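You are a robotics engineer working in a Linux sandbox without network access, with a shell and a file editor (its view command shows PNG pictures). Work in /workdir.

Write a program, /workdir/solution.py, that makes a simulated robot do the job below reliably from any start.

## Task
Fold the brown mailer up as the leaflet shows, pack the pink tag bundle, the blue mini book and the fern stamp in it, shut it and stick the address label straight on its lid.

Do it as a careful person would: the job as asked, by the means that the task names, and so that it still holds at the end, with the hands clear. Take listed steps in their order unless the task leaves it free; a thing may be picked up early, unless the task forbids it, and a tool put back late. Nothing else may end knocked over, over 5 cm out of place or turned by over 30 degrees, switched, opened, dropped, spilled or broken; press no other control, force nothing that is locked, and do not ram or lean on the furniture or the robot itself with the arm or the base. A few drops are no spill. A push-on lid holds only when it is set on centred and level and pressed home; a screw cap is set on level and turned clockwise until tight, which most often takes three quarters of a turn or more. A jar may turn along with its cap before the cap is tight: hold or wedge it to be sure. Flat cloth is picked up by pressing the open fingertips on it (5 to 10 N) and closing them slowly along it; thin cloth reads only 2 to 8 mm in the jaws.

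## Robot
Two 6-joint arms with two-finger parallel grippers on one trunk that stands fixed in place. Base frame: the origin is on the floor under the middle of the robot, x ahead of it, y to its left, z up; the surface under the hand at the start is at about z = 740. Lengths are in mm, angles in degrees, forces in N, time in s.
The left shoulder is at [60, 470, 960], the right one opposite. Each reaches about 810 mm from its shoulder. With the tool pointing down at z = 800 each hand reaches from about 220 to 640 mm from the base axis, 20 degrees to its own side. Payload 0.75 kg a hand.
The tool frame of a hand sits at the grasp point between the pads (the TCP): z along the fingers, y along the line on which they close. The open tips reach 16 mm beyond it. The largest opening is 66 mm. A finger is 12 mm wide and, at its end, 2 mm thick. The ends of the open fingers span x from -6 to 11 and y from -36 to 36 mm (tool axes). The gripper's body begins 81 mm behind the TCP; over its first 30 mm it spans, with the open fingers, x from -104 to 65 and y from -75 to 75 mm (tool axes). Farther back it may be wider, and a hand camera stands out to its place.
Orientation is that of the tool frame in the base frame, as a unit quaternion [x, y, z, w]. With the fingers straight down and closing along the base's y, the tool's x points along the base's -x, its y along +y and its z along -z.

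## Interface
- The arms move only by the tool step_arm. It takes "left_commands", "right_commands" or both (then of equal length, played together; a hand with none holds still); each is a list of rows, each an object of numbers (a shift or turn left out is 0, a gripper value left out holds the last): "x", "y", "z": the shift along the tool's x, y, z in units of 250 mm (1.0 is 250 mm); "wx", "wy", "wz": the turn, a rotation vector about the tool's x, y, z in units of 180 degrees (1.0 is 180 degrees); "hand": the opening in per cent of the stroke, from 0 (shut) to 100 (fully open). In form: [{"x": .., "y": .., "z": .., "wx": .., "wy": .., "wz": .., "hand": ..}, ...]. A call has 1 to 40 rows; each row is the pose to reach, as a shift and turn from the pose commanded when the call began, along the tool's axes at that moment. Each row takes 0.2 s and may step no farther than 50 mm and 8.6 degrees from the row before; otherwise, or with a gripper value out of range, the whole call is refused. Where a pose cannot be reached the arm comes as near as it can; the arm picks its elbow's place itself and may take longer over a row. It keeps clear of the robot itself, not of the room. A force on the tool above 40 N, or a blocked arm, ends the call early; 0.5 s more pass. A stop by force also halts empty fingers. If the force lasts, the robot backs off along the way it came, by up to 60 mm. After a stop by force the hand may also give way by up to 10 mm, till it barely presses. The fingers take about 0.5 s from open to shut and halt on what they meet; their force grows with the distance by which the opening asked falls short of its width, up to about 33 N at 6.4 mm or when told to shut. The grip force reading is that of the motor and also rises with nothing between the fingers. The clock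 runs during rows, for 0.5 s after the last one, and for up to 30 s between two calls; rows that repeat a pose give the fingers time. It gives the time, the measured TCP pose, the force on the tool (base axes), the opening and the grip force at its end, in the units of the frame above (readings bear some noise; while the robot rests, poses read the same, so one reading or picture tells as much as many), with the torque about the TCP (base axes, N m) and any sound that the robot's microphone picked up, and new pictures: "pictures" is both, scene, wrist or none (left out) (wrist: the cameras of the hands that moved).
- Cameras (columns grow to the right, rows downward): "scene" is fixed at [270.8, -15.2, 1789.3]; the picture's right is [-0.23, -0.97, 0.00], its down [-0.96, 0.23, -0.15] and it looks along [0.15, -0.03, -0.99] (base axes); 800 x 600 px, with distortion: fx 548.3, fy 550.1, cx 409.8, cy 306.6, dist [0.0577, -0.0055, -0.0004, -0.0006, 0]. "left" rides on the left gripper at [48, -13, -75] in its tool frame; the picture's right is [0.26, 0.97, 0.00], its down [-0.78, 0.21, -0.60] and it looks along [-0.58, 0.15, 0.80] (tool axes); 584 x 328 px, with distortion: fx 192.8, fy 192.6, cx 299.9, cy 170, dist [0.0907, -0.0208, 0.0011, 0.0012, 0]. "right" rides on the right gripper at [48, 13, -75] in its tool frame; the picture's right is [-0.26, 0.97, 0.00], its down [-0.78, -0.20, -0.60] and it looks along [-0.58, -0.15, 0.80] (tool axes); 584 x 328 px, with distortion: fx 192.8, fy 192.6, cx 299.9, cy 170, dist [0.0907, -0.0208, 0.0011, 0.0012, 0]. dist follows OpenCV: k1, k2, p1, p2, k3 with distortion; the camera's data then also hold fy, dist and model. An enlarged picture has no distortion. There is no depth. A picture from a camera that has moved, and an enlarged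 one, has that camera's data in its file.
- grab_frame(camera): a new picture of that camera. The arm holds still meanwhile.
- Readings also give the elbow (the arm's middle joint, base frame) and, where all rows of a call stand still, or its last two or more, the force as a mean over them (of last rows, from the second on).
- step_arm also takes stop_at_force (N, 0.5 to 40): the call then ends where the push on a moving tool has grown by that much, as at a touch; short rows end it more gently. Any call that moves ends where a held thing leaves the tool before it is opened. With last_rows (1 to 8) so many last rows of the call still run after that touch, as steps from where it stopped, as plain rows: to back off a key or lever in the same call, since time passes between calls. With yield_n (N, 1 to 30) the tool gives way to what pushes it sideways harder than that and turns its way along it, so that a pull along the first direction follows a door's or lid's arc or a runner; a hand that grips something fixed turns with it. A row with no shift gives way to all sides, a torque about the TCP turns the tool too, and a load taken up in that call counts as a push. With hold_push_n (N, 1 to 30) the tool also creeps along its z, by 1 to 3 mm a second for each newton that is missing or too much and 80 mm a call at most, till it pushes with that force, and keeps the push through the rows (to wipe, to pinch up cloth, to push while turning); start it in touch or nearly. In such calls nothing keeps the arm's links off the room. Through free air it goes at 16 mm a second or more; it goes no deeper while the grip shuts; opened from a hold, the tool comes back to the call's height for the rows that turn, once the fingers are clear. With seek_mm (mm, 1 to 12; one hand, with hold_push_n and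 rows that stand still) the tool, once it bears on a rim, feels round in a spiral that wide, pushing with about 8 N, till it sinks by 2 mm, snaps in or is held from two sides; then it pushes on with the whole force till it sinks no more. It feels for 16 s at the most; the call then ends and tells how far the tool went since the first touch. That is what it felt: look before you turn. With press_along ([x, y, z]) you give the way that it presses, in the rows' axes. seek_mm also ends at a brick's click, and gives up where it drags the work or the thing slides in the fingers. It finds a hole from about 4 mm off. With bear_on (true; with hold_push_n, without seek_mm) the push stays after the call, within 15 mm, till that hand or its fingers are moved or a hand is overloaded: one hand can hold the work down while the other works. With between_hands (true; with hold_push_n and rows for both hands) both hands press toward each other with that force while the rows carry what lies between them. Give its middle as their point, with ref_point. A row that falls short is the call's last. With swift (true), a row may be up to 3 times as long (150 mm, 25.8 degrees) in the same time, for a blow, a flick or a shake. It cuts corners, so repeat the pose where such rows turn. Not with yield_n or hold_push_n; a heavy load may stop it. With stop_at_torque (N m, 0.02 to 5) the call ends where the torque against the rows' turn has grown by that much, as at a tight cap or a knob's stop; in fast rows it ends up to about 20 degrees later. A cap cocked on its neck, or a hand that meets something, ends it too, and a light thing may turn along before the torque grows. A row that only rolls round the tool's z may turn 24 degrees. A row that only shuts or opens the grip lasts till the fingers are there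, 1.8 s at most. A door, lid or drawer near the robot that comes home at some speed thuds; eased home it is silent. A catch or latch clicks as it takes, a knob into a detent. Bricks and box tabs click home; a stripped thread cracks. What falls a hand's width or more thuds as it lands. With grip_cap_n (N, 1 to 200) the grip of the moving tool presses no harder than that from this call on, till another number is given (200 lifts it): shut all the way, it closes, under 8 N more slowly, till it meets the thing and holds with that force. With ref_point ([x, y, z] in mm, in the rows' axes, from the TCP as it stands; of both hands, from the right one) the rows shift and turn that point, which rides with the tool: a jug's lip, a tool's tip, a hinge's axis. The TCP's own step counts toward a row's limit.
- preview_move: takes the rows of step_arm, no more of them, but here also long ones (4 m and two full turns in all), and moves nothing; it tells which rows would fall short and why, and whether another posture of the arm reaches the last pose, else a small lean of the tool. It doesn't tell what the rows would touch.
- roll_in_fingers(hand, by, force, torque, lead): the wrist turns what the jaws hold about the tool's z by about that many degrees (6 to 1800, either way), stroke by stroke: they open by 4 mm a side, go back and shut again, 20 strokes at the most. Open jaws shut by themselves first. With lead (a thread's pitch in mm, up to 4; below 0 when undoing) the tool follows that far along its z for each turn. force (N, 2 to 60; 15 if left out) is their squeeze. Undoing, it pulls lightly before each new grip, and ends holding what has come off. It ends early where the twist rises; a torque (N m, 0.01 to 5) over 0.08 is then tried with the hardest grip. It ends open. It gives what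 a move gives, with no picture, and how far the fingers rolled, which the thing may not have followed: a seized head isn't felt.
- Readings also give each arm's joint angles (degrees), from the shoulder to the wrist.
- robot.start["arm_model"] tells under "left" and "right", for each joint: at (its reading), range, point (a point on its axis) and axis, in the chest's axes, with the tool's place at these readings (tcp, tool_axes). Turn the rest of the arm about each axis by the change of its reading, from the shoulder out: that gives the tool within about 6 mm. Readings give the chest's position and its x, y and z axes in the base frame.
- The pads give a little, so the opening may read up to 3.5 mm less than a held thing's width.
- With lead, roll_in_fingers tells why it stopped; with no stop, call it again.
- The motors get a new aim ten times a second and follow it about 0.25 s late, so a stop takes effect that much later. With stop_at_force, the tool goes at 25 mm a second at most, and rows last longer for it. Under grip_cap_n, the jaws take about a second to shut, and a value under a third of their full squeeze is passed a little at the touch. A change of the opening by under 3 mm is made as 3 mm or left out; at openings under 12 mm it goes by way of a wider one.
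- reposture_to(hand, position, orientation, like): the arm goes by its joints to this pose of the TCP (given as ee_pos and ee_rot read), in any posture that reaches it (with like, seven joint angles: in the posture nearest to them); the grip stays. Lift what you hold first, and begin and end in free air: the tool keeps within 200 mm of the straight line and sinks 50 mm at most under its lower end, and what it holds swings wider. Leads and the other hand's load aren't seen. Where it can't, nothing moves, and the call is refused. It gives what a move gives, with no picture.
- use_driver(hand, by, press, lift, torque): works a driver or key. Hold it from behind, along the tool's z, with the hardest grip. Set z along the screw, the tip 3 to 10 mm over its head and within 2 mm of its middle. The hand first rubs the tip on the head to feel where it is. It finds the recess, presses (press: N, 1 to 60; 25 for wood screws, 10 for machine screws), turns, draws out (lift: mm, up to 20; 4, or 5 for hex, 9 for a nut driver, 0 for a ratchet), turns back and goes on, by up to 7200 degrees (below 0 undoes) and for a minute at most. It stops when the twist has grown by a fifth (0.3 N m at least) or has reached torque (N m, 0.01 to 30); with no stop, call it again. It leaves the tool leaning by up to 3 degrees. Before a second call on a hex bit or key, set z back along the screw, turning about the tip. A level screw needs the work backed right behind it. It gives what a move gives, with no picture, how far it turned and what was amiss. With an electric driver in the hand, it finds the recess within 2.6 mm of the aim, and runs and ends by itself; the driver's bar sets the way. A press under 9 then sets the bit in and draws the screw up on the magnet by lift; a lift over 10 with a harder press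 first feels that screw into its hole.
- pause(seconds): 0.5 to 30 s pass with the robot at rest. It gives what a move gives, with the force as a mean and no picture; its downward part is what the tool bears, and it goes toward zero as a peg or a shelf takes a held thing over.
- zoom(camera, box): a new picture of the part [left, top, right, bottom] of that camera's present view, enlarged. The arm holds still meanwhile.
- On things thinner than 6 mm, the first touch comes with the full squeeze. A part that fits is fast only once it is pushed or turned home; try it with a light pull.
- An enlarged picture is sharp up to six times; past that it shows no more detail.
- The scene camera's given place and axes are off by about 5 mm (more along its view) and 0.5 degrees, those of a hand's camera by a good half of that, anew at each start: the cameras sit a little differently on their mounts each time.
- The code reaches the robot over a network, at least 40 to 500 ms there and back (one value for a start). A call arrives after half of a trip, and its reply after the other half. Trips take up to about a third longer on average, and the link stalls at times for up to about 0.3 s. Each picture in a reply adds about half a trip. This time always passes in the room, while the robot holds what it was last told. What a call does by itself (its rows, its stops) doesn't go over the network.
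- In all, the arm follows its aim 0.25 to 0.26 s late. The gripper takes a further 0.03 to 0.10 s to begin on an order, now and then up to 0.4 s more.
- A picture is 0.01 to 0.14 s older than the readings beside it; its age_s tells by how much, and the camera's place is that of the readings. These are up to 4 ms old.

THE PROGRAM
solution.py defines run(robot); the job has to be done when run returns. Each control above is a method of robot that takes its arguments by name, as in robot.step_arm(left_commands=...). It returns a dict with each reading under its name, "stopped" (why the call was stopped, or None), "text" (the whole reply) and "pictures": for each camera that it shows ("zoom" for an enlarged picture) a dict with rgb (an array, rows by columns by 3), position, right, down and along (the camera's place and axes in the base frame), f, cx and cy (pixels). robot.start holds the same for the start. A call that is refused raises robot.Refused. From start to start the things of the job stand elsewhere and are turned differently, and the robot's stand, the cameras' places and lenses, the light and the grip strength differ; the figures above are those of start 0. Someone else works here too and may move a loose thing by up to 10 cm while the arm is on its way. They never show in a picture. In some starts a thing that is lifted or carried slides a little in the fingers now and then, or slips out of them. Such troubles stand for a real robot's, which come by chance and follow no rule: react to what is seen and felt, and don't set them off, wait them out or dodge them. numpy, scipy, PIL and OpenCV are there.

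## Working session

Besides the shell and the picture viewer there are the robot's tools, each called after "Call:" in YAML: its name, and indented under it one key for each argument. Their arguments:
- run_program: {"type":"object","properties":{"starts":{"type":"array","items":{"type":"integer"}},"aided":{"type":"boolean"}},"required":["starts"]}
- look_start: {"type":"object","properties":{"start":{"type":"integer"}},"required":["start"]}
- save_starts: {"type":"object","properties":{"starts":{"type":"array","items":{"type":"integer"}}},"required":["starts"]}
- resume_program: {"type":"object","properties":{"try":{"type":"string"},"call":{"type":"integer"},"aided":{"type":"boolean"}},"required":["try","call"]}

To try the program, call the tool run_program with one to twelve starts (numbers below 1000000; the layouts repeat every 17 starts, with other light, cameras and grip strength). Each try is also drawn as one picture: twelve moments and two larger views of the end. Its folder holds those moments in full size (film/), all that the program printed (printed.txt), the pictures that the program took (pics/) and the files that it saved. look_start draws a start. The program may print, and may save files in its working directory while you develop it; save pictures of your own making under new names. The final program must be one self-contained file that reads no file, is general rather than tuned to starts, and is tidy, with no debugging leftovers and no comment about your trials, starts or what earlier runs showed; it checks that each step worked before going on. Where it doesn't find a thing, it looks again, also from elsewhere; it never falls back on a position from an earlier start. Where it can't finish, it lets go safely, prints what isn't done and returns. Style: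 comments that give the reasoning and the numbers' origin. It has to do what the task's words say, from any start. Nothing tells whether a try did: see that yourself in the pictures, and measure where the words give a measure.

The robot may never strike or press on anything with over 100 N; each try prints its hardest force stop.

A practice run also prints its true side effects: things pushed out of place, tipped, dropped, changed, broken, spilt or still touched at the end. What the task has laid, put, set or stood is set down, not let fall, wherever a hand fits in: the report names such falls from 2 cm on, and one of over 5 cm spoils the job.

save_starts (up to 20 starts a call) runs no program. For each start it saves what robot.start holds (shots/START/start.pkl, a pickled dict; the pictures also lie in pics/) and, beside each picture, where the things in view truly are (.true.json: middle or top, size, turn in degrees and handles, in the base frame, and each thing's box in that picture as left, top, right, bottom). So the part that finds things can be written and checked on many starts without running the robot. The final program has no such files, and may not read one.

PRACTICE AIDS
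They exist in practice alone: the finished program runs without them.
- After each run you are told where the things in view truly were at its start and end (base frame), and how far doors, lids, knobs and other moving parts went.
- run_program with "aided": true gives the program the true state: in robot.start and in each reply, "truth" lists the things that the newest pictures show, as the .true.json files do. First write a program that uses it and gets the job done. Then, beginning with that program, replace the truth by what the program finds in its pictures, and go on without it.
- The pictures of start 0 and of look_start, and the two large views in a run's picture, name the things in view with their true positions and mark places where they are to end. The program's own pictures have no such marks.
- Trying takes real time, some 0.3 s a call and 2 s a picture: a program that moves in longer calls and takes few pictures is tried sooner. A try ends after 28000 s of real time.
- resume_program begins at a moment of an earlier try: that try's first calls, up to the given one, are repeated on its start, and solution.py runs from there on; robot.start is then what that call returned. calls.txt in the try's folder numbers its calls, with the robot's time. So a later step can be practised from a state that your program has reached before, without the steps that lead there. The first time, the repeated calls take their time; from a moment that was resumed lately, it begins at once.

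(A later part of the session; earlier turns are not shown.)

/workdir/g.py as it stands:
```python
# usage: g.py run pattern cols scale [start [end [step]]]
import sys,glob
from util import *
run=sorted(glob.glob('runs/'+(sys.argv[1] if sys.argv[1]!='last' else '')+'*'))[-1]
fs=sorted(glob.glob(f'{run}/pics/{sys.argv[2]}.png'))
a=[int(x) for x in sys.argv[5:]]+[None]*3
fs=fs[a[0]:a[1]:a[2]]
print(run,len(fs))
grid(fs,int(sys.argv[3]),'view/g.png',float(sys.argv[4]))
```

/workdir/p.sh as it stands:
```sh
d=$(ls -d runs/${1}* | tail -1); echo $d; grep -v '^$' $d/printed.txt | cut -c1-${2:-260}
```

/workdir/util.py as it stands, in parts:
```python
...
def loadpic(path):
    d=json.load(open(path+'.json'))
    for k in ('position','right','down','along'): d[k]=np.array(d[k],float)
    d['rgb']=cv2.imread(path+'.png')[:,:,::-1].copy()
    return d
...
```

Call:
run_program:
  starts: [11]
  aided: true

```text
start 11: the program ran to its end; ended at 219 s after 199 calls; force stops 0; side effects: none; picture: runs/007_start11/film.png
truly, at the start (base frame, mm): brown mailer middle [289.0, -8.0, 741.0], turned -91.0 degrees; pink tag bundle middle [397.0, 358.0, 748.0], turned -95.0 degrees; brown mailer inside top [293.0, -8.0, 743.0], turned -91.0 degrees; blue mini book middle [518.0, 405.0, 748.0], turned 115.0 degrees; fern stamp middle [317.0, 384.0, 748.0], turned 22.0 degrees; address label middle [415.0, -287.0, 815.0], turned -93.0 degrees; brown mailer left inner wall middle [291.0, 202.0, 741.0], turned to 0.0 degrees (shut 90.0, open 0.0); brown mailer left wall top middle [290.0, 162.0, 741.0], turned to 0.0 degrees (shut 90.0, open 0.0); brown mailer front wall middle [191.0, -7.0, 741.0], turned to 0.0 degrees (shut 90.0, open 0.0);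 brown mailer back wall middle [387.0, -9.0, 741.0], turned to -0.0 degrees (shut 90.0, open 0.0); brown mailer right outer wall middle [287.0, -138.0, 741.0], turned to 0.0 degrees (shut 90.0, open 0.0); brown mailer left outer wall middle [290.0, 122.0, 741.0], turned to 0.0 degrees (shut 90.0, open 0.0); brown mailer right front ear middle [191.0, -124.0, 741.0], turned to -0.0 degrees (shut 90.0, open 0.0); brown mailer right back ear middle [384.0, -126.0, 741.0], turned to 0.0 degrees (shut 90.0, open 0.0); brown mailer left front ear middle [193.0, 111.0, 741.0], turned to -0.0 degrees (shut 90.0, open 0.0); brown mailer left back ear middle [386.0, 109.0, 741.0], turned to 0.0 degrees (shut 90.0, open 0.0)
truly, at the end (base frame, mm): brown mailer middle [289.0, -8.0, 741.0], turned -91.0 degrees; pink tag bundle middle [397.0, 358.0, 748.0], turned -95.0 degrees; brown mailer inside top [293.0, -8.0, 743.0], turned -91.0 degrees; blue mini book middle [518.0, 405.0, 748.0], turned 115.0 degrees; fern stamp middle [317.0, 384.0, 748.0], turned 22.0 degrees; address label middle [415.0, -287.0, 815.0], turned -93.0 degrees; label feeder middle [453.0, -289.0, 777.0], turned -93.0 degrees
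truly, parts that move: brown mailer left inner wall turns from 90 (shut) to 0 (open) degrees: 0 at the start, 0 to 0 on the way, 0 at the end; brown mailer left wall top turns from 90 (shut) to 0 (open) degrees: 0 at the start, 0 to 0 on the way, 0 at the end; brown mailer front wall turns from 90 (shut) to 0 (open) degrees: 0 at the start, 0 to 0 on the way, 0 at the end; brown mailer back wall turns from 90 (shut) to 0 (open) degrees: -0 at the start, -0 to -0 on the way, -0 at the end; brown mailer right outer wall turns from 90 (shut) to 0 (open) degrees: 0 at the start, 0 to 0 on the way, 0 at the end; brown mailer left outer wall turns from 90 (shut) to 0 (open) degrees: 0 at the start, 0 to 0 on the way, 0 at the end; brown mailer right front ear turns from 90 (shut) to 0 (open) degrees: -0 at the start, -0 to -0 on the way, -0 at the end; brown mailer right back ear turns from 90 (shut) to 0 (open) degrees: 0 at the start, 0 to 0 on the way, 0 at the end
```

```bash
cd /workdir && sh p.sh | head -20; ls runs/007*
```

```text
runs/007_start11
calls.txt
film
film.png
log.pkl
pics
printed.txt
solution.py
```

```bash
cd /workdir && cat > kin0.py <<'EOF'
import numpy as np
from scipy.spatial.transform import Rotation as Rot
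IDX=[0,1,3,4,5,6]
class Kin:
    def __init__(s,m):
        s.at=np.array(m['at'])[IDX]; s.pt=np.array(m['point'])[IDX]+[0,0,960.]; s.ax=np.array(m['axis'])[IDX]; s.ax/=np.linalg.norm(s.ax,axis=1)[:,None]
        s.tcp=np.array(m['tcp'])+[0,0,960.]; s.R=Rot.from_matrix(np.array(m['tool_axes']).T).as_matrix(); s.rng=np.array(m['range'])[IDX]
    def fk(s,q,jac=False):
        R=np.eye(3); t=np.zeros(3); ax=[]; pt=[]
        for i in range(6):
            ax.append(R@s.ax[i]); pt.append(R@s.pt[i]+t)
            Q=Rot.from_rotvec(s.ax[i]*np.radians(q[i]-s.at[i])).as_matrix()
            t=t+R@(s.pt[i]-Q@s.pt[i]); R=R@Q
        p=R@s.tcp+t
        if jac:
            ax=np.array(ax); return p,R@s.R,np.vstack([np.cross(ax,p-np.array(pt)).T,ax.T])
        return p,R@s.R
    def ik(s,p,R,q):
        q=np.array(q,float)
        for i in range(30):
            p0,R0,J=s.fk(q,True); e=np.r_[p-p0,Rot.from_matrix(R@R0.T).as_rotvec()]
            if np.abs(e*[1,1,1,200,200,200]).max()<1e-3: break
            q+=np.clip(np.degrees(np.linalg.solve(J,e)),-15,15)
        return q
EOF
python3 - <<'EOF'
import pickle
from kin0 import *
np.set_printoptions(precision=2,suppress=True,linewidth=200)
L=pickle.load(open('runs/007_start11/log.pkl','rb')); S=pickle.load(open('shots/11/start.pkl','rb'))
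for h in ('left',):
    K=Kin(S['arm_model'][h]); prev=None; E=[]
    for i,(rows,kw,r) in enumerate(L):
        if h not in rows: continue
        q=np.array(r[h+'_joint angles'])[IDX]; p,R=K.fk(q)
        E.append(np.r_[p-r[h+'_ee_pos'],np.degrees(Rot.from_matrix(R@Rot.from_quat(r[h+'_ee_rot']).as_matrix().T).as_rotvec())])
        qc=K.ik(*rows[h][-1][:2],q)
        if prev is not None and i<45: print('rep' if kw else '   ',q.round(0),'dq',(qc-prev).round(1),'err',q-qc,np.array(r[h+'_ee_pos'])-rows[h][-1][0])
        prev=qc
    print(np.mean(E,0),np.std(E,0))
EOF
```

```text
    [  47.    9.  116. -158.  -55.   -0.] dq [-0.  0.  0. -0.  0. -0.] err [-0.38  0.24  0.93  0.04  0.23  0.37] [-1.54  4.98 -5.69]
    [  47.    9.  116. -158.  -55.   -1.] dq [-0.4  0.2  0.   0.1  0.  -0.5] err [ 0.06  0.26  0.81 -0.02  0.09  0.38] [-3.87  3.46 -5.39]
    [  48.    9.  116. -158.  -54.    0.] dq [ 1.7 -0.6  0.4 -0.   0.4  1.7] err [-0.43  0.81  0.36  0.01 -0.05 -0.28] [-0.07  3.71 -7.13]
    [  50.   13.  113. -158.  -52.    1.] dq [ 1.9  4.6 -3.1  0.4  1.9  1.2] err [-0.27  0.22  1.01 -0.08  0.01 -0.26] [-2.35  6.35 -6.16]
    [  49.    9.  115. -158.  -55.    1.] dq [-2.1 -4.9  2.6 -0.6 -2.8 -1. ] err [0.26 1.42 0.08 0.12 0.28 0.33] [-1.66 -0.26 -9.27]
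    [  47.    9.  116. -158.  -54.   -1.] dq [-1.8  0.1  1.6  0.5  1.1 -2.5] err [ 0.24  1.18  0.07 -0.13  0.01  0.41] [-2.67  1.11 -7.9 ]
rep [  31.   22.  100. -160.  -54. -165.] dq [ -16.4   13.2  -17.3   -2.3    0.5 -163.4] err [ 0.42  0.62  0.68 -0.11 -0.05  0.52] [-6.55  0.52 -8.19]
    [  31.   22.  100. -160.  -54. -165.] dq [ 0. -0.  0. -0.  0.  0.] err [ 0.32  0.62  0.68 -0.11 -0.25  0.42] [-6.55  1.02 -8.09]
    [  31.   22.   99. -160.  -54. -164.] dq [ 0.8  1.  -1.3 -0.1 -0.1  0.9] err [-0.36  0.4   0.8  -0.06 -0.19 -0.18] [-3.52  5.68 -7.7 ]
    [  30.   22.  100. -160.  -54. -166.] dq [-1.5 -2.2  2.5  0.2 -0.1 -1.6] err [ 0.32  1.76 -0.14 -0.29 -0.12  0.36] [ -3.34   0.14 -13.63]
    [  31.   22.  100. -160.  -54. -165.] dq [ 1.2 -0.  -0.6 -0.3 -0.3  1.5] err [-0.25  1.71  0.59 -0.01 -0.12 -0.21] [ -4.67   5.32 -16.68]
    [  31.   23.   95. -161.  -57. -164.] dq [-0.1  2.7 -5.7 -0.7 -2.9  1.1] err [-0.13  0.23  1.27  0.05  0.14 -0.38] [-5.94  4.51 -8.44]
    [  29.   24.   96. -160.  -55. -167.] dq [-2.2  1.2  2.2  1.   2.6 -3.6] err [ 0.18  0.42 -0.14 -0.33 -0.43  0.41] [-1.86  0.52 -3.17]
rep [  29.   24.  110. -124.  -43.  -17.] dq [  0.9   0.1  13.8  36.3  11.8 150.7] err [-0.28  0.4   0.11 -0.18  0.1  -0.7 ] [ 0.78  3.24 -4.46]
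    [  29.   24.  110. -124.  -43.  -17.] dq [0. 0. 0. 0. 0. 0.] err [-0.28  0.4   0.11 -0.18  0.1  -0.7 ] [ 0.78  3.14 -4.46]
    [  29.   24.  110. -124.  -42.  -17.] dq [-0.2  0.3  0.2  0.4  0.2 -0.7] err [-0.11  0.33  0.07 -0.29  0.03  0.01] [ 0.09  1.68 -3.18]
    [  28.   24.  110. -126.  -45.  -15.] dq [-1.6 -1.8 -1.5 -3.2 -2.9  2.9] err [ 0.13  1.51  1.08  0.2   0.2  -0.66] [ -8.22   3.08 -16.58]
    [  29.   24.  110. -124.  -42.  -17.] dq [ 2.   1.7  1.5  3.3  3.1 -2.6] err [-0.3   0.27  0.16 -0.27 -0.19  0.06] [ 0.18  2.96 -3.17]
    [  29.   28.  104. -127.  -46.  -13.] dq [-1.2  3.1 -7.7 -4.1 -3.4  4.7] err [ 0.15  0.33  1.    0.17  0.17 -0.53] [-6.61  1.83 -7.22]
    [  27.   26.  108. -126.  -45.  -16.] dq [-1.6 -3.1  5.5  1.6  0.4 -3.7] err [ 0.18  1.86 -0.13 -0.28 -0.07  0.01] [ -4.01   0.49 -13.63]
rep [  27.   14.  128. -110.  -43.  147.] dq [ -0.2 -11.5  20.5  16.2   1.8 163.1] err [ 0.21  1.31 -0.12 -0.57  0.13 -0.1 ] [-3.06  0.59 -8.89]
    [  27.   14.  128. -110.  -43.  147.] dq [ 0.  0.  0.  0.  0. -0.] err [ 0.21  1.31 -0.02 -0.47  0.13 -0.1 ] [-3.06  0.59 -8.89]
    [  22.   15.  130. -109.  -44.  142.] dq [-4.5  2.5  1.1  0.8 -1.4 -6.2] err [ 0.43  0.2  -0.02 -0.31  0.42  0.48] [-1.67 -1.05 -2.03]
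    [  26.   13.  130. -110.  -44.  146.] dq [ 3.8 -3.5  0.4 -0.7  1.2  5.2] err [-0.08  1.3   0.06  0.1   0.17 -0.46] [-1.74  1.87 -8.84]
    [  27.   14.  128. -109.  -43.  147.] dq [ 1.6  2.3 -2.5  0.7  0.9  0.7] err [-0.31  0.23  0.91 -0.24  0.17 -0.5 ] [-4.04  4.95 -5.72]
    [  27.   14.  129. -110.  -43.  147.] dq [-0.4 -1.5  1.  -0.7 -0.4  0.6] err [ 0.11  1.37  0.07  0.    0.38 -0.47] [-2.14  0.93 -9.15]
    [  27.   14.  129. -110.  -43.  148.] dq [-0.5  0.2 -0.6 -0.7 -0.4  0.5] err [ 0.39  1.11  0.69 -0.18  0.33 -0.25] [ -6.88   1.49 -10.54]
rep [  45.   28.   98. -114.  -22.    8.] dq [  19.    15.1  -31.    -4.    21.7 -140.4] err [-0.36  0.38  1.08  0.33 -0.2  -0.16] [ -2.35   6.27 -10.98]
    [  45.   28.   98. -114.  -22.    8.] dq [ 0.  0. -0. -0. -0.  0.] err [-0.36  0.38  1.08  0.43 -0.2  -0.26] [ -2.35   6.27 -10.98]
    [  46.   33.   96. -108.  -21.    2.] dq [ 0.8  4.7 -2.1  6.1  1.5 -6.1] err [-0.43  0.42  1.07  0.04 -0.32  0.09] [ -1.93   7.   -10.85]
    [  47.   24.  102. -114.  -21.    8.] dq [ 0.7 -9.9  7.3 -6.7 -0.4  7.6] err [-0.46  1.8   0.11  0.7  -0.   -0.78] [  1.76   3.64 -17.79]
    [  46.   28.  100. -111.  -21.    4.] dq [-1.4  4.9 -3.4  4.1 -0.5 -5.2] err [ 0.35  0.29  1.07 -0.38  0.06  0.26] [ -6.7    3.17 -10.35]
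    [  46.   29.  100. -106.  -21.   -2.] dq [-0.   1.2  1.   5.4  0.7 -5.7] err [ 0.25  0.4   0.2  -0.24 -0.21 -0.09] [-3.81 -0.32 -5.65]
    [  46.   29.   99. -113.  -22.    6.] dq [ 0.1 -1.2 -2.1 -8.1 -1.   8.8] err [ 0.11  1.72  1.1   0.59 -0.01 -0.9 ] [ -6.63   4.62 -24.  ]
rep [  53.   38.   79. -172.  -42.   71.] dq [  7.2  10.1 -20.  -58.2 -19.9  64.4] err [-0.37  0.66  0.86  0.17 -0.06 -0.22] [ -0.91   6.63 -11.5 ]
    [  53.   38.   79. -172.  -42.   71.] dq [-0. -0.  0.  0.  0. -0.] err [-0.37  0.66  0.86  0.07 -0.06 -0.12] [ -0.71   6.73 -11.5 ]
    [  53.   38.   78. -172.  -42.   71.] dq [-0.3 -0.1 -0.1  0.1 -0.3 -0.3] err [-0.08  0.77  0.89 -0.06  0.01  0.22] [ -3.14   5.59 -13.15]
    [  53.   38.   78. -172.  -42.   72.] dq [ 0.5  0.6 -0.7 -0.3 -0.1  0.7] err [-0.36  0.48  1.    0.04 -0.04 -0.15] [ -1.37   7.31 -11.22]
    [  53.   38.   79. -172.  -41.   72.] dq [ 0.  -0.8  1.6  0.1  0.8 -0.1] err [-0.29  1.24  0.21 -0.07 -0.26 -0.01] [ -0.06   5.13 -14.2 ]
    [  54.   38.   78. -172.  -42.   73.] dq [ 0.7  0.4 -1.2 -0.5 -0.8  1.1] err [-0.26  0.86  1.15  0.06  0.01 -0.2 ] [ -2.48   7.33 -15.64]
    [  53.   38.   77. -172.  -43.   72.] dq [-1.5  0.2 -1.1  0.7 -1.1 -1.8] err [ 0.29  0.66  1.16 -0.15  0.09  0.46] [ -6.49   4.69 -13.95]
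rep [  45.   38.   78. -146.  -50.   16.] dq [ -7.3   0.5   1.7  25.6  -7.2 -55.2] err [ 0.33  0.47  0.48 -0.37  0.34  0.19] [-3.23  0.7  -7.06]
    [  45.   38.   78. -146.  -50.   16.] dq [ 0. -0.  0.  0.  0. -0.] err [ 0.33  0.47  0.48 -0.27  0.04  0.19] [-4.13  1.1  -7.16]
[ 0.04  0.03 -0.    0.01 -0.    0.  ] [0.28 0.25 0.28 0.05 0.06 0.06]
```

```bash
cd /workdir && cat > fitarm.py <<'EOF'
import pickle,sys
from kin0 import *
np.set_printoptions(precision=3,suppress=True,linewidth=200)
def levers(K,q):
    R=np.eye(3); t=np.zeros(3); ax=[]; pt=[]
    for i in range(6):
        ax.append(R@K.ax[i]); pt.append(R@K.pt[i]+t)
        Q=Rot.from_rotvec(K.ax[i]*np.radians(q[i]-K.at[i])).as_matrix()
        t=t+R@(K.pt[i]-Q@K.pt[i]); R=R@Q
    p=R@K.tcp+t; Rt=R@K.R
    ax=np.array(ax);pt=np.array(pt)
    masses=[(0.8,0.55*pt[2]+0.45*pt[1],1),(0.9,0.5*pt[2]+0.5*pt[4],2),(0.85,p+Rt@[8,0,-120],5)]
    tau=np.zeros(6)
    for m,c,last in masses:
        for j in range(last+1): tau[j]+=np.cross(c-pt[j],[0,0,-9.81*m])@ax[j]/1000
    return tau
L=pickle.load(open(sys.argv[1]+'/log.pkl','rb')); S=pickle.load(open('shots/11/start.pkl','rb'))
for h in ('left','right'):
    K=Kin(S['arm_model'][h]); prev=None; D=[]
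    for i,(rows,kw,r) in enumerate(L):
        if h not in rows: continue
        q=np.array(r[h+'_joint angles'])[IDX]
        q=K.ik(np.array(r[h+'_ee_pos']),Rot.from_quat(r[h+'_ee_rot']).as_matrix(),q)*0.5+q*0.5
        qc=K.ik(*rows[h][-1][:2],q)
        if prev is not None and not kw: D.append((q-qc,q-prev,levers(K,q)))
        prev=q
    e,dq,tau=[np.array(x) for x in zip(*D)]
    for j in range(6):
        m=np.abs(dq[:,j])>0.4; s=np.sign(dq[m,j]); X=np.c_[np.ones(m.sum()),tau[m,j],-s,-s*np.abs(tau[m,j])]
        if j==0: X=X[:,[0,2]]
        c=np.linalg.lstsq(X,e[m,j],rcond=None)[0]
        X2=np.c_[tau[m,j],-s,-s*np.abs(tau[m,j])]; c2=np.linalg.lstsq(X2,e[m,j],rcond=None)[0]
        print(h,j,m.sum(),c,'res %.3f'%np.std(X@c-e[m,j]),c2,'res %.3f'%np.std(X2@c2-e[m,j]),'tau',tau[:,j].min().round(2),tau[:,j].max().round(2))
EOF
python3 fitarm.py runs/007_start11
```

```text
left 0 39 [0.001 0.276] res 0.111 [0.    0.276 0.   ] res 0.111 tau 0.0 0.0
left 1 48 [-0.067  0.159  0.226  0.073] res 0.091 [0.15  0.228 0.072] res 0.092 tau 4.97 8.84
left 2 56 [0.247 0.081 0.243 0.094] res 0.133 [0.156 0.202 0.105] res 0.136 tau 2.29 3.71
left 3 33 [-0.066  0.306  0.274 -0.232] res 0.255 [ 0.596  0.281 -0.249] res 0.256 tau -0.34 0.01
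left 4 53 [ 0.061  0.495  0.162 -0.03 ] res 0.180 [ 0.554  0.163 -0.064] res 0.180 tau -0.27 0.33
left 5 55 [ 0.01  -2.102  0.332  1.14 ] res 0.249 [-2.082  0.334  1.103] res 0.249 tau -0.05 0.05
right 0 42 [-0.013  0.253] res 0.146 [0.    0.253 0.   ] res 0.146 tau 0.0 0.0
right 1 39 [-0.247  0.187  0.282  0.065] res 0.094 [0.153 0.294 0.062] res 0.100 tau 5.4 9.7
right 2 55 [ 0.656 -0.081  0.563 -0.019] res 0.282 [ 0.125  0.66  -0.051] res 0.286 tau 2.66 3.57
right 3 37 [ 0.168  1.738  0.478 -1.428] res 0.542 [ 1.018  0.507 -1.615] res 0.546 tau -0.4 0.02
right 4 56 [-0.03   0.19   0.123  0.336] res 0.220 [0.159 0.118 0.365] res 0.220 tau -0.19 0.32
right 5 48 [ 0.036 -0.729  0.452  0.2  ] res 0.687 [-1.431  0.446  0.392] res 0.688 tau -0.05 0.02
```

```bash
cd /workdir
mkdir -p src && cat > src/a_base.py <<'EOF'
import numpy as np
import cv2
from scipy.spatial.transform import Rotation as Rot

X, Y, Z = np.eye(3)
TABLE = 740.0           # height of the table top, from the task


def vec(*x):
    return np.array(x, float)


def unit(v):
    v = np.asarray(v, float)
    return v / np.linalg.norm(v)


def turn(rotvec):
    """Rotation matrix of a rotation vector in degrees."""
    return cv2.Rodrigues(np.radians(np.asarray(rotvec, float)))[0]


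def turn_of(R):
    """Rotation vector of a matrix, in degrees."""
    return np.degrees(Rot.from_matrix(R).as_rotvec())


def axes(z, y):
    """Tool orientation with the fingers along z, closing as nearly as possible along y."""
    z = unit(z)
    y = unit(np.asarray(y, float) - z * np.dot(y, z))
    return np.column_stack([np.cross(y, z), y, z])


def cosd(a):
    return np.cos(np.radians(a))


def sind(a):
    return np.sin(np.radians(a))


def wrap(a, period=360.0):
    return (a + period / 2) % period - period / 2
EOF
cat > src/b_model.py <<'EOF'


# ---------------------------------------------------------------- the mailer
# Mailer axes: u from the front wall to the back wall, v to the left, w up from the table;
# the origin is under the middle of the bottom. Measures are those of the flat blank, in mm.
CARD = 3.0


def mirrored(half):
    return half + [(u, -v) for u, v in reversed(half)]


def build_panels():
    """name: (parent, point on the crease, axis of folding, outline), parents first."""
    panels = {
        'bottom': (None, (0, 0), Z, mirrored([(-61.5, 93.3), (61.5, 93.3)])),
        'front': ('bottom', (-61.5, 0), Y, mirrored(
            [(-61.5, 90), (-134, 90), (-134, 11), (-127, 8), (-124, 2)])),
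        'back': ('bottom', (61.5, 0), -Y, mirrored([(61.5, 90), (134.5, 90)])),
        'lid': ('back', (134.5, 0), -Y, mirrored([(134.5, 82), (255, 82)])),
        'flap': ('lid', (255, 0), -Y, mirrored(
            [(255, 77), (300, 77), (310, 74.3), (317.3, 67), (320, 57)])),
    }
    ear = [(65.3, 89.7), (65.5, 143), (69.5, 146.5), (116.6, 146.5), (130.1, 122.2), (133, 89.7)]
    wing = [(137.3, 81.7), (139.5, 92), (143.7, 101.9), (156.4, 117.8), (171, 131.8),
            (187.9, 145.2), (224.9, 145.2), (246.4, 81.7)]
    for s, n in ((1, 'L'), (-1, 'R')):
        def side(points, su=1):
            return [(su * u, s * v) for u, v in points]
        panels['front ear ' + n] = ('front', (0, s * 89.7), s * X, side(ear, -1))
        panels['back ear ' + n] = ('back', (0, s * 89.7), s * X, side(ear))
        panels['wing ' + n] = ('lid', (0, s * 81.7), s * X, side(wing))
        panels['outer ' + n] = ('bottom', (0, s * 93.3), s * X, side(
            [(-62.7, 93.3), (-62.7, 166.5), (62.7, 166.5), (62.7, 93.3)]))
        panels['top ' + n] = ('outer ' + n, (0, s * 166.5), s * X, side(
            [(-59.3, 166.5), (-59.3, 173.1), (59.3, 173.1), (59.3, 166.5)]))
        panels['inner ' + n] = ('top ' + n, (0, s * 173.1), s * X, side(
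            [(-59.3, 173.1), (-56.1, 243.4), (-44, 243.4), (-43, 246.4), (-23, 246.4), (-22, 243.4),
             (22, 243.4), (23, 246.4), (43, 246.4), (44, 243.4), (56.1, 243.4), (59.3, 173.1)]))
    return panels


PANELS = build_panels()
NAMES = list(PANELS)
SLOTS = [[(su * u, sv * v) for u, v in ((20, 84.4), (45.4, 84.4), (45.4, 89.2), (20, 89.2))]
         for su in (1, -1) for sv in (1, -1)]


def flat_cell(u, v):
    """Row and column of a point of the blank in FLAT, whose cells are half a millimetre wide."""
    return (np.clip(np.rint(2 * (u + 150)), 0, 979).astype(int),
            np.clip(np.rint(2 * (v + 260)), 0, 1039).astype(int))


def build_flat():
    flat = np.full((980, 1040), -1, np.int16)
    shapes = [(i, p[3]) for i, p in enumerate(PANELS.values())] + [(-1, s) for s in SLOTS]
    for i, outline in shapes:
        row, col = flat_cell(*np.array(outline, float).T)
        cv2.fillPoly(flat, [np.column_stack([col, row]).astype(np.int32)], i)
    return flat


FLAT = build_flat()     # which panel each point of the blank belongs to


def build_rims(step=4.0):
    """Points along all cut edges and creases: panel, place, outward normal, whether cut."""
    rims = []
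    shapes = [(i, p[3]) for i, p in enumerate(PANELS.values())] + [(0, s) for s in SLOTS]
    for i, outline in shapes:
        outline = np.array(outline, float)
        for a, b in zip(outline, np.roll(outline, -1, 0)):
            length = np.linalg.norm(b - a)
            count = int(length / step) if length > 7 else 0
            for k in range(count):
                p = a + (b - a) * (k + 0.5) / count
                n = vec(a[1] - b[1], b[0] - a[0]) / length
                if FLAT[flat_cell(*(p - 1.2 * n))] != i:
                    n = -n
                beyond = FLAT[flat_cell(*(p + 1.2 * n))]
                if beyond != i:
                    rims.append((i, *p, *n, beyond < 0))
    rims = np.array(rims)
    zero = np.zeros(len(rims))
    return (rims[:, 0].astype(int), np.column_stack([rims[:, 1:3], zero + CARD / 2]),
            np.column_stack([rims[:, 3:5], zero]), rims[:, 5] > 0)


RIM_PANEL, RIM_POINT, RIM_NORMAL, RIM_CUT = build_rims()


class Mailer:
    """Where the mailer lies and how far each crease is folded, in degrees."""

    def __init__(self, x, y, yaw, folds=None):
        self.x, self.y, self.yaw = x, y, yaw
        self.folds = {name: 0.0 for name in NAMES}
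        self.folds.update(folds or {})

    def copy(self, folds=None):
        return Mailer(self.x, self.y, self.yaw, {**self.folds, **(folds or {})})

    @property
    def R(self):
        return turn(Z * self.yaw)

    def at(self, u, v, w):
        return vec(self.x, self.y, TABLE) + self.R @ vec(u, v, w)

    def local(self, p):
        return (p - vec(self.x, self.y, TABLE)) @ self.R

    def frames(self):
        """Per panel, the turn and shift that take its points from the flat blank to the room."""
        frames = {}
        for name, (parent, crease, axis, _) in PANELS.items():
            if parent is None:
                frames[name] = (self.R, vec(self.x, self.y, TABLE))
            else:
                R, t = frames[parent]
                Q, c = turn(axis * self.folds[name]), vec(*crease, CARD / 2)
                frames[name] = (R @ Q, t + R @ (c - Q @ c))
        return (np.array([f[0] for f in frames.values()]), np.array([f[1] for f in frames.values()]))

    def point(self, name, u, v, w=CARD / 2):
        """Where a point of the flat blank now is."""
        Rs, ts = self.frames()
        i = NAMES.index(name)
        return Rs[i] @ vec(u, v, w) + ts[i]

    def hits(self, eye, targets):
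        """First panel on each line from eye through a target, and how far along (1: the target)."""
        first, nearest = np.full(len(targets), -1), np.full(len(targets), np.inf)
        for i, (R, t) in enumerate(zip(*self.frames())):
            start, along = (eye - t) @ R, (targets - eye) @ R
            face = CARD if start[2] > CARD / 2 else 0.0
            s = (face - start[2]) / np.where(np.abs(along[:, 2]) < 1e-9, 1e-9, along[:, 2])
            p = start + s[:, None] * along
            hit = (FLAT[flat_cell(p[:, 0], p[:, 1])] == i) & (s > 0) & (s < nearest)
            first[hit], nearest[hit] = i, s[hit]
        return first, nearest
EOF
cat > src/c_view.py <<'EOF'


# ---------------------------------------------------------------- pictures
class View:
    """A picture with its camera."""

    def __init__(self, picture):
        self.rgb = picture['rgb']
        self.eye = np.array(picture['position'], float)
        R = np.column_stack([picture['right'], picture['down'], picture['along']]).astype(float)
        self.R = Rot.from_matrix(R).as_matrix()
        self.f = vec(picture['f'], picture.get('fy', picture['f']))
        self.c = vec(picture['cx'], picture['cy'])
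        dist = picture.get('dist')
        self.dist = np.zeros(5) if dist is None else np.array(dist, float)

    def moved(self, R, shift, about):
        """The same picture with its camera turned about a point and shifted."""
        other = object.__new__(View)
        other.__dict__.update(self.__dict__)
        other.R, other.eye = R @ self.R, about + R @ (self.eye - about) + shift
        return other

    def pixel(self, points):
        p = (np.asarray(points, float) - self.eye) @ self.R
        depth = np.maximum(p[..., 2], 1.0)
        # Far outside the picture the lens polynomial would fold points back into it.
        x, y = np.clip(p[..., 0] / depth, -2.2, 2.2), np.clip(p[..., 1] / depth, -2.2, 2.2)
        k1, k2, p1, p2, k3 = self.dist
        r2 = np.minimum(x * x + y * y, 3.2)
        g = 1 + r2 * (k1 + r2 * (k2 + r2 * k3))
        return self.c + self.f * np.stack([x * g + 2 * p1 * x * y + p2 * (r2 + 2 * x * x),
                                           y * g + 2 * p2 * x * y + p1 * (r2 + 2 * y * y)], -1)

    def rays(self, pixels):
        ideal = ((np.asarray(pixels, float) - self.c) / self.f).reshape(-1, 1, 2)
        xy = cv2.undistortPoints(ideal, np.eye(3), self.dist).reshape(-1, 2)
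        return np.column_stack([xy, np.ones(len(xy))]) @ self.R.T

    def on_level(self, pixels, z):
        rays = self.rays(pixels)
        return self.eye + rays * ((z - self.eye[2]) / rays[:, 2])[:, None]

    def inside(self, pixels, margin=2):
        h, w = self.rgb.shape[:2]
        return ((pixels[..., 0] > margin) & (pixels[..., 0] < w - 1 - margin)
                & (pixels[..., 1] > margin) & (pixels[..., 1] < h - 1 - margin))

    def sample(self, pixels, image=None):
        """Colours at a table (rows, columns, 2) of pixels; black outside the picture."""
        return cv2.remap(self.rgb if image is None else image, pixels.astype(np.float32), None,
                         cv2.INTER_LINEAR)

    def plan(self, xs, ys, z):
        """The picture laid on the level z: one row for each of xs, one column for each of ys."""
        grid = np.stack([*np.meshgrid(xs, ys, indexing='ij'), np.full((len(xs), len(ys)), z)], -1)
        return self.sample(self.pixel(grid))


def tints(rgb):
    """Log brightness, log red over green and log green over blue: shade changes only the first."""
    log = np.log(rgb.astype(np.float32) + 6)
    return np.stack([log.mean(-1), log[..., 0] - log[..., 1], log[..., 1] - log[..., 2]], -1)
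EOF
cat > t1.py <<'EOF'
import glob,pickle,json
exec(open('src/a_base.py').read()+open('src/b_model.py').read()+open('src/c_view.py').read())
from util import loadpic,grid
np.set_printoptions(precision=2,suppress=True,linewidth=200)
print(len(RIM_PANEL),RIM_CUT.sum())
for s in range(17):
    d=pickle.load(open(f'shots/{s}/start.pkl','rb')); T={t['name']:t for t in json.load(open(f'shots/{s}/pics/000_scene.true.json'))['things']}
    m=T['brown mailer']; M=Mailer(*m['centre'][:2],m['yaw']+90)
    out=[]
    for cam in ('scene','right'):
        v=View(d['pictures'][cam]); xs=np.arange(100,700,3.); ys=np.arange(-450,450,3.)
        t=tints(v.plan(xs,ys,741)); G=np.stack(np.meshgrid(xs,ys,indexing='ij'),-1)
        L=M.local(np.dstack([G,G[...,0]*0+740])); card=cv2.erode((FLAT[flat_cell(L[...,0],L[...,1])]>=0).astype(np.uint8),np.ones((9,9)))>0
        ok=t[...,0]>3.9
        green=ok&(t[...,1]<-0.25); table=ok&(G[...,0]>600)&(np.abs(G[...,1])>250)&(t[...,2]>0.15)
        out.append([np.median(t[k],0) for k in (card&ok&(t[...,2]>0.15),green,table)])
    print(s,*out[0],'|',*out[1])
EOF
python3 t1.py; python3 g.py 007 '*left' 4 0.6 1 13
```

```text
1539 608
0 [4.76 0.07 0.22] [ 4.44 -0.46  0.12] [4.99 0.04 0.22] | [4.88 0.21 0.3 ] [ 4.46 -0.36  0.22] [5.02 0.16 0.28]
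1 [5.02 0.18 0.32] [ 4.77 -0.32  0.22] [5.24 0.16 0.3 ] | [5.17 0.19 0.3 ] [ 4.78 -0.37  0.23] [5.3  0.17 0.29]
2 [4.64 0.2  0.34] [ 4.36 -0.34  0.24] [4.89 0.17 0.35] | [4.76 0.21 0.34] [ 4.39 -0.37  0.26] [4.96 0.19 0.34]
3 [4.82 0.18 0.34] [ 4.5  -0.35  0.23] [5.   0.15 0.33] | [4.89 0.17 0.34] [ 4.51 -0.41  0.27] [5.09 0.15 0.33]
4 [4.8  0.14 0.32] [ 4.46 -0.39  0.22] [5.03 0.11 0.32] | [4.83 0.22 0.37] [ 4.49 -0.36  0.29] [5.14 0.19 0.36]
5 [5.08 0.23 0.33] [ 4.8  -0.27  0.24] [5.27 0.21 0.32] | [5.08 0.23 0.33] [ 4.75 -0.33  0.26] [5.33 0.18 0.31]
6 [4.86 0.19 0.3 ] [ 4.43 -0.42  0.24] [5.08 0.17 0.31] | [4.71 0.16 0.32] [ 4.29 -0.46  0.26] [4.77 0.13 0.32]
7 [4.85 0.2  0.3 ] [ 4.53 -0.33  0.2 ] [5.09 0.17 0.29] | [4.72 0.18 0.3 ] [ 4.38 -0.41  0.23] [5.   0.16 0.28]
8 [4.91 0.21 0.31] [ 4.61 -0.33  0.22] [5.15 0.19 0.29] | [5.07 0.11 0.23] [ 4.71 -0.46  0.17] [5.29 0.08 0.22]
9 [4.85 0.19 0.33] [ 4.52 -0.34  0.23] [5.04 0.17 0.32] | [5.   0.17 0.32] [ 4.57 -0.37  0.24] [5.17 0.16 0.32]
10 [4.78 0.2  0.35] [ 4.48 -0.31  0.24] [4.98 0.17 0.34] | [4.79 0.17 0.34] [ 4.43 -0.42  0.26] [5.02 0.15 0.33]
11 [4.81 0.19 0.35] [ 4.54 -0.33  0.25] [5.02 0.16 0.36] | [4.68 0.23 0.39] [ 4.32 -0.35  0.31] [4.86 0.2  0.39]
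12 [4.87 0.17 0.29] [ 4.61 -0.33  0.19] [5.1  0.15 0.28] | [5.01 0.18 0.3 ] [ 4.64 -0.4   0.23] [5.25 0.15 0.29]
13 [4.78 0.16 0.27] [ 4.49 -0.36  0.16] [4.97 0.14 0.25] | [4.99 0.13 0.24] [ 4.6  -0.45  0.17] [5.22 0.11 0.23]
14 [4.98 0.18 0.32] [ 4.73 -0.35  0.23] [5.23 0.16 0.31] | [4.98 0.18 0.32] [ 4.6  -0.39  0.25] [5.15 0.16 0.31]
15 [4.78 0.2  0.27] [ 4.42 -0.36  0.18] [4.98 0.17 0.28] | [4.73 0.24 0.3 ] [ 4.37 -0.35  0.22] [4.99 0.21 0.3 ]
16 [4.62 0.13 0.25] [ 4.3  -0.38  0.14] [4.81 0.11 0.23] | [4.97 0.14 0.26] [ 4.56 -0.44  0.18] [5.19 0.12 0.25]
runs/007_start11 12
```

View /workdir/view/g.png

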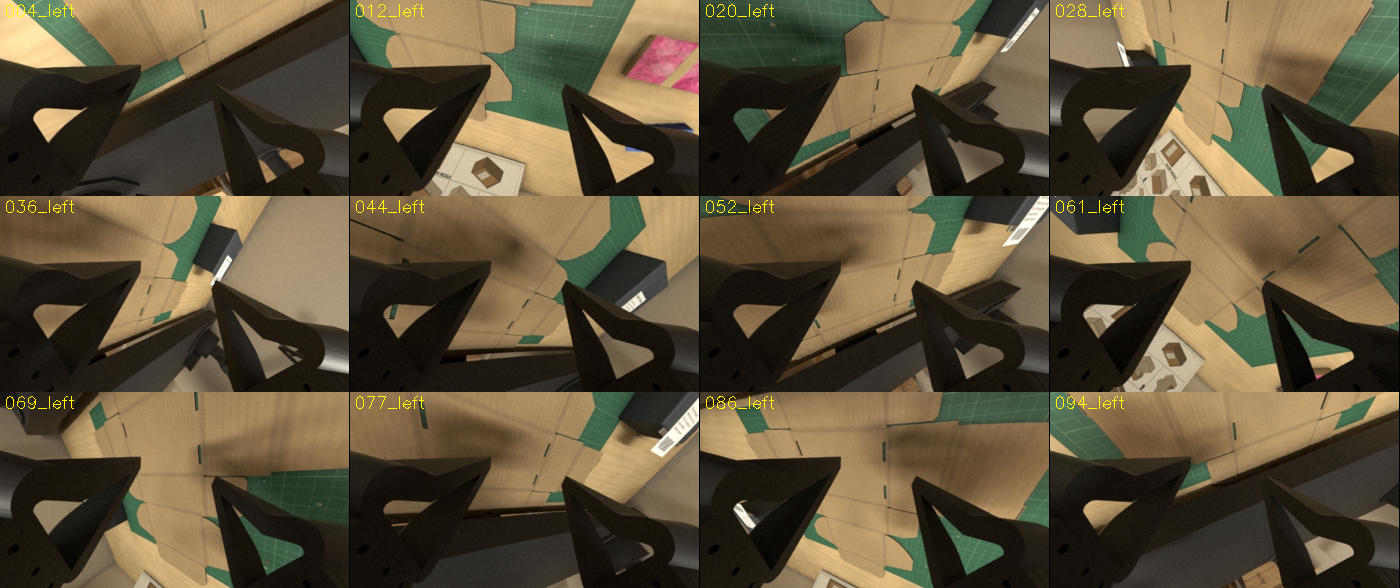

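```bash
cd /workdir && cat > t2.py <<'EOF'
import glob,pickle,json,sys
exec(open('src/a_base.py').read()+open('src/b_model.py').read()+open('src/c_view.py').read())
from util import loadpic,grid
np.set_printoptions(precision=2,suppress=True,linewidth=200)
def rim(M,eye,sel):
    Rs,ts=M.frames(); R=Rs[RIM_PANEL[sel]]; p=np.einsum('nij,nj->ni',R,RIM_POINT[sel])+ts[RIM_PANEL[sel]]
    face=R[:,:,2]; p=p+face*np.sign(np.sum((eye-p)*face,1))[:,None]*CARD/2
    n=np.einsum('nij,nj->ni',R,RIM_NORMAL[sel])
    return p,n,np.cross(face,n)
def pnp(v,M,tcp):
    img=cv2.GaussianBlur(tints(v.rgb),(0,0),0.7)
    x=np.zeros(6); sel=np.where(RIM_CUT)[0]
    for rng in (25,16,10,6,4,3,2,2):
        w=v.moved(turn(x[:3]),x[3:],tcp); p,n,t=rim(M,w.eye,sel); px=w.pixel(p)
        tt=w.pixel(p+t)-px; nn=np.c_[-tt[:,1],tt[:,0]]; nn/=np.linalg.norm(nn,axis=1)[:,None]+1e-9; nn*=np.sign(np.sum((w.pixel(p+n)-px)*nn,1))[:,None]
        ok=w.inside(px,4)&((p-w.eye)@w.R[:,2]>30)
        p,px,nn=p[ok],px[ok],nn[ok]
        s=np.arange(-rng-2,rng+2.1,0.5); prof=v.sample(px[:,None]+s[None,:,None]*nn[:,None],img)
        a,b=prof[:,:-8],prof[:,8:]; s=s[4:-4]; a1,b1=prof[:,2:-6],prof[:,6:-2]
        card=(a[...,0]>3.9)&(a[...,1]>0)&(a[...,2]>0.12)
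        green=(b[...,1]<-0.1)&(b[...,0]>3.5)
        sc=((a1[...,1]-b1[...,1])+np.clip(a1[...,0]-b1[...,0],0,0.6)*0.5)*card*green*np.exp(-0.5*(s/rng)**2*0.5)
        k=sc.argmax(1); good=sc.max(1)>0.15
        q=px+s[k,None]*nn; p,q,nn=p[good],q[good],nn[good]
        f=lambda x:np.sum((v.moved(turn(x[:3]),x[3:],tcp).pixel(p)-q)*nn,1)
        for it in range(4):
            r=f(x); J=np.array([(f(x+np.eye(6)[i]*0.01)-r)/0.01 for i in range(6)]).T
            W=1/(1+(r/max(0.6,rng/4))**2); P=np.diag(1/vec(3,3,3,6,6,6)**2)*max(1,rng/2)**2
            H=J.T@(W[:,None]*J)+P; x=x-np.linalg.solve(H,J.T@(W*r)+P@x)
    return x,len(p),np.median(np.abs(r)),np.sqrt(np.diag(np.linalg.inv(H)))
if __name__=='__main__':
    L=pickle.load(open('runs/007_start11/log.pkl','rb')); M=Mailer(289,-7.6,-1); ims=[]
    for f in sorted(glob.glob('runs/007_start11/pics/*.png'))[3:]:
        h='left' if 'left' in f else 'right'; r=L[int(f.split('/')[-1][:3])-1][2]
        v=View(loadpic(f[:-4])); tcp=vec(*r[h+'_ee_pos']); Rt=Rot.from_quat(r[h+'_ee_rot']).as_matrix()
        x,n,res,sd=pnp(v,M,tcp)
        print(h[0],np.round(r[h+'_joint angles']).astype(int)[[0,1,3,4,5,6]],'rot',x[:3].round(1),'tool',(Rt.T@x[:3]).round(1),'sh',x[3:].round(1),'tool',(Rt.T@x[3:]).round(1),n,round(res,2),sd.max().round(1))
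        w=v.moved(turn(x[:3]),x[3:],tcp); im=v.rgb[:,:,::-1].copy()
        for q in w.pixel(rim(M,w.eye,np.where(RIM_CUT)[0])[0]): cv2.circle(im,tuple(int(round(a)) for a in q),0,(0,0,255),-1)
        ims.append(im)
    grid(ims[:6]+ims[14:17],3,'view/g.png',0.9)
EOF
python3 t2.py
```

```text
l [  47    9  116 -158  -55   -1] rot [ 0.8 -1.1 -3.5] tool [ 1.4 -0.6  3.5] sh [ 3.3 -0.4 -2. ] tool [ 3.  -2.1  1.4] 54 0.05 3.7
l [  30   22  100 -160  -54 -166] rot [ 2.6 -2.4 -4. ] tool [-2.9 -1.   4.4] sh [ 2.  -1.9 -2.5] tool [-2.2 -0.9  2.8] 143 0.46 0.8
l [  29   24  110 -124  -42  -17] rot [ 2.1 -1.7 -4.7] tool [ 2.2 -1.7  4.6] sh [-5.1 -5.8 -2.8] tool [-4.7  3.   6. ] 129 0.04 0.4
l [  27   14  129 -110  -43  147] rot [ 2.2 -1.7 -4.9] tool [-2.4  2.2  4.6] sh [-4.8 -1.4 -4.8] tool [4.6 2.2 4.7] 141 0.01 1.0
l [  46   29   99 -113  -22    6] rot [ 0.4 -2.9 -4. ] tool [-0.4 -1.   4.9] sh [-7.5 -1.5 -5.4] tool [-7.5 -4.6  3.2] 98 0.04 2.9
l [  45   38   78 -146  -50   16] rot [-0.1 -3.1 -3.6] tool [0.5 0.8 4.7] sh [-3.1 -2.6 -2.8] tool [-2.6  1.2  4. ] 101 0.4 1.4
l [ 59  21 102   2  34  86] rot [ 1.1 -2.5 -3.8] tool [ 0.2 -1.   4.6] sh [-2.5  2.  -6.7] tool [1.3 5.3 5. ] 77 0.07 1.8
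l [ 35  28 108  55  52 -28] rot [ 1.5 -2.3 -4.1] tool [-2.5  1.5  4. ] sh [ 5.8 -2.7  2.7] tool [-6.3 -2.  -2.2] 170 0.48 0.3
l [  58   34   86   16   40 -125] rot [ 1.8 -1.9 -4.7] tool [1.6 0.  5.1] sh [-13.7   2.9 -11.4] tool [-13.2  -8.7   8.8] 148 0.06 0.3
l [ 50  18 117  38  37   5] rot [ 1.4 -3.3 -3.5] tool [-2.3 -1.   4.4] sh [ 2.4 -0.5  0. ] tool [-2.5  0.1 -0.1] 60 0.03 3.7
l [ 45   8 120  17  26 149] rot [ 1.5 -2.1 -4.8] tool [ 0.1 -0.3  5.5] sh [-0.3 -7.2  0.6] tool [5.8 3.7 2.3] 200 0.49 0.3
l [ 47  28  86   5  64 129] rot [-0.5 -0.7 -3.5] tool [0.5 0.3 3.5] sh [ 1.1 -3.6  0.1] tool [ 3.5 -1.6  0.1] 59 0.11 3.0
l [-15 -30 111   0 100 -15] rot [ 1.6 -3.4 -4.8] tool [-1.6 -3.4  4.8] sh [10.1 -3.6  6.1] tool [-10.   -3.6  -6.2] 147 0.43 1.8
l [-15 -30 111   0 100 -15] rot [ 1.9 -2.4 -4.1] tool [-1.9 -2.4  4.1] sh [18.2 -1.1  8.9] tool [-18.2  -1.1  -9. ] 148 0.45 2.1
r [ 49  33  97  48  28 -72] rot [-0.8  0.9 -2.6] tool [0.9 0.8 2.5] sh [ 4.4 -7.3 -5.8] tool [ 8.7 -5.5  0.6] 168 0.01 0.4
r [ 44  24 113  68  26  -8] rot [ 0.   0.9 -2.9] tool [ 0.1 -1.2  2.8] sh [ 0.2 -7.6 -4.4] tool [-1.2 -8.6 -1.5] 185 0.45 0.4
r [  48   27   97 -162  -48   25] rot [ 0.2  1.6 -2.2] tool [ 0.6 -0.9  2.6] sh [ 2.6 -3.6 -0.7] tool [ 1.8  4.1 -0.5] 125 0.05 1.5
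r [  40   54   57 -140  -81  159] rot [-0.1  1.5 -2.3] tool [-1.1 -0.6  2.4] sh [ 3.4 -7.8 -5.7] tool [ 3.7 -9.5 -0.5] 127 0.39 0.4
r [  44   26  102 -137  -43 -176] rot [-0.8  1.1 -2.7] tool [ 0.5 -0.4  2.9] sh [ 2.6  0.3 -1.2] tool [-2.6 -0.7  0.9] 77 0.09 1.6
r [  44   24  113 -123  -16 -164] rot [-0.3  1.  -2.7] tool [ 0.7 -1.   2.7] sh [-1.6 -0.8 -1.5] tool [ 1.1 -2.   0.4] 113 0.02 0.6
r [  50   20  101 -175  -50   65] rot [-0.9  1.2 -2.2] tool [-1.2 -0.5  2.3] sh [ 1.5 -1.  -1.8] tool [1.8 0.7 1.6] 141 0.02 1.6
r [  43   28  104 -132  -63  148] rot [-0.3  1.3 -2.6] tool [-0.8 -0.8  2.7] sh [-0.  -1.5 -1.4] tool [ 1.1 -1.7  0.4] 131 0.04 0.8
r [  33   49   60 -140  -90  155] rot [ 0.2  1.2 -2.4] tool [-1.2 -1.2  2.1] sh [ 1.5 -6.5 -5.2] tool [ 4.1 -7.4  0.3] 105 0.41 0.8
r [ 48  19 114  17  42  24] rot [ 0.2  0.9 -2.8] tool [-0.5  0.2  2.9] sh [-1.1 -0.8  0.3] tool [ 1.2 -0.5 -0.3] 102 0.11 1.2
r [-14 -30 111   0 100 -14] rot [-1.2  1.4 -2.5] tool [1.2 1.4 2.5] sh [-7.6  2.7  6.8] tool [ 7.6  2.8 -6.7] 132 0.02 1.4Traceback (most recent call last):
  File "/workdir/t2.py", line 34, in <module>
    h='left' if 'left' in f else 'right'; r=L[int(f.split('/')[-1][:3])-1][2]
                                            ~^^^^^^^^^^^^^^^^^^^^^^^^^^^^^
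IndexError: list index out of range
```

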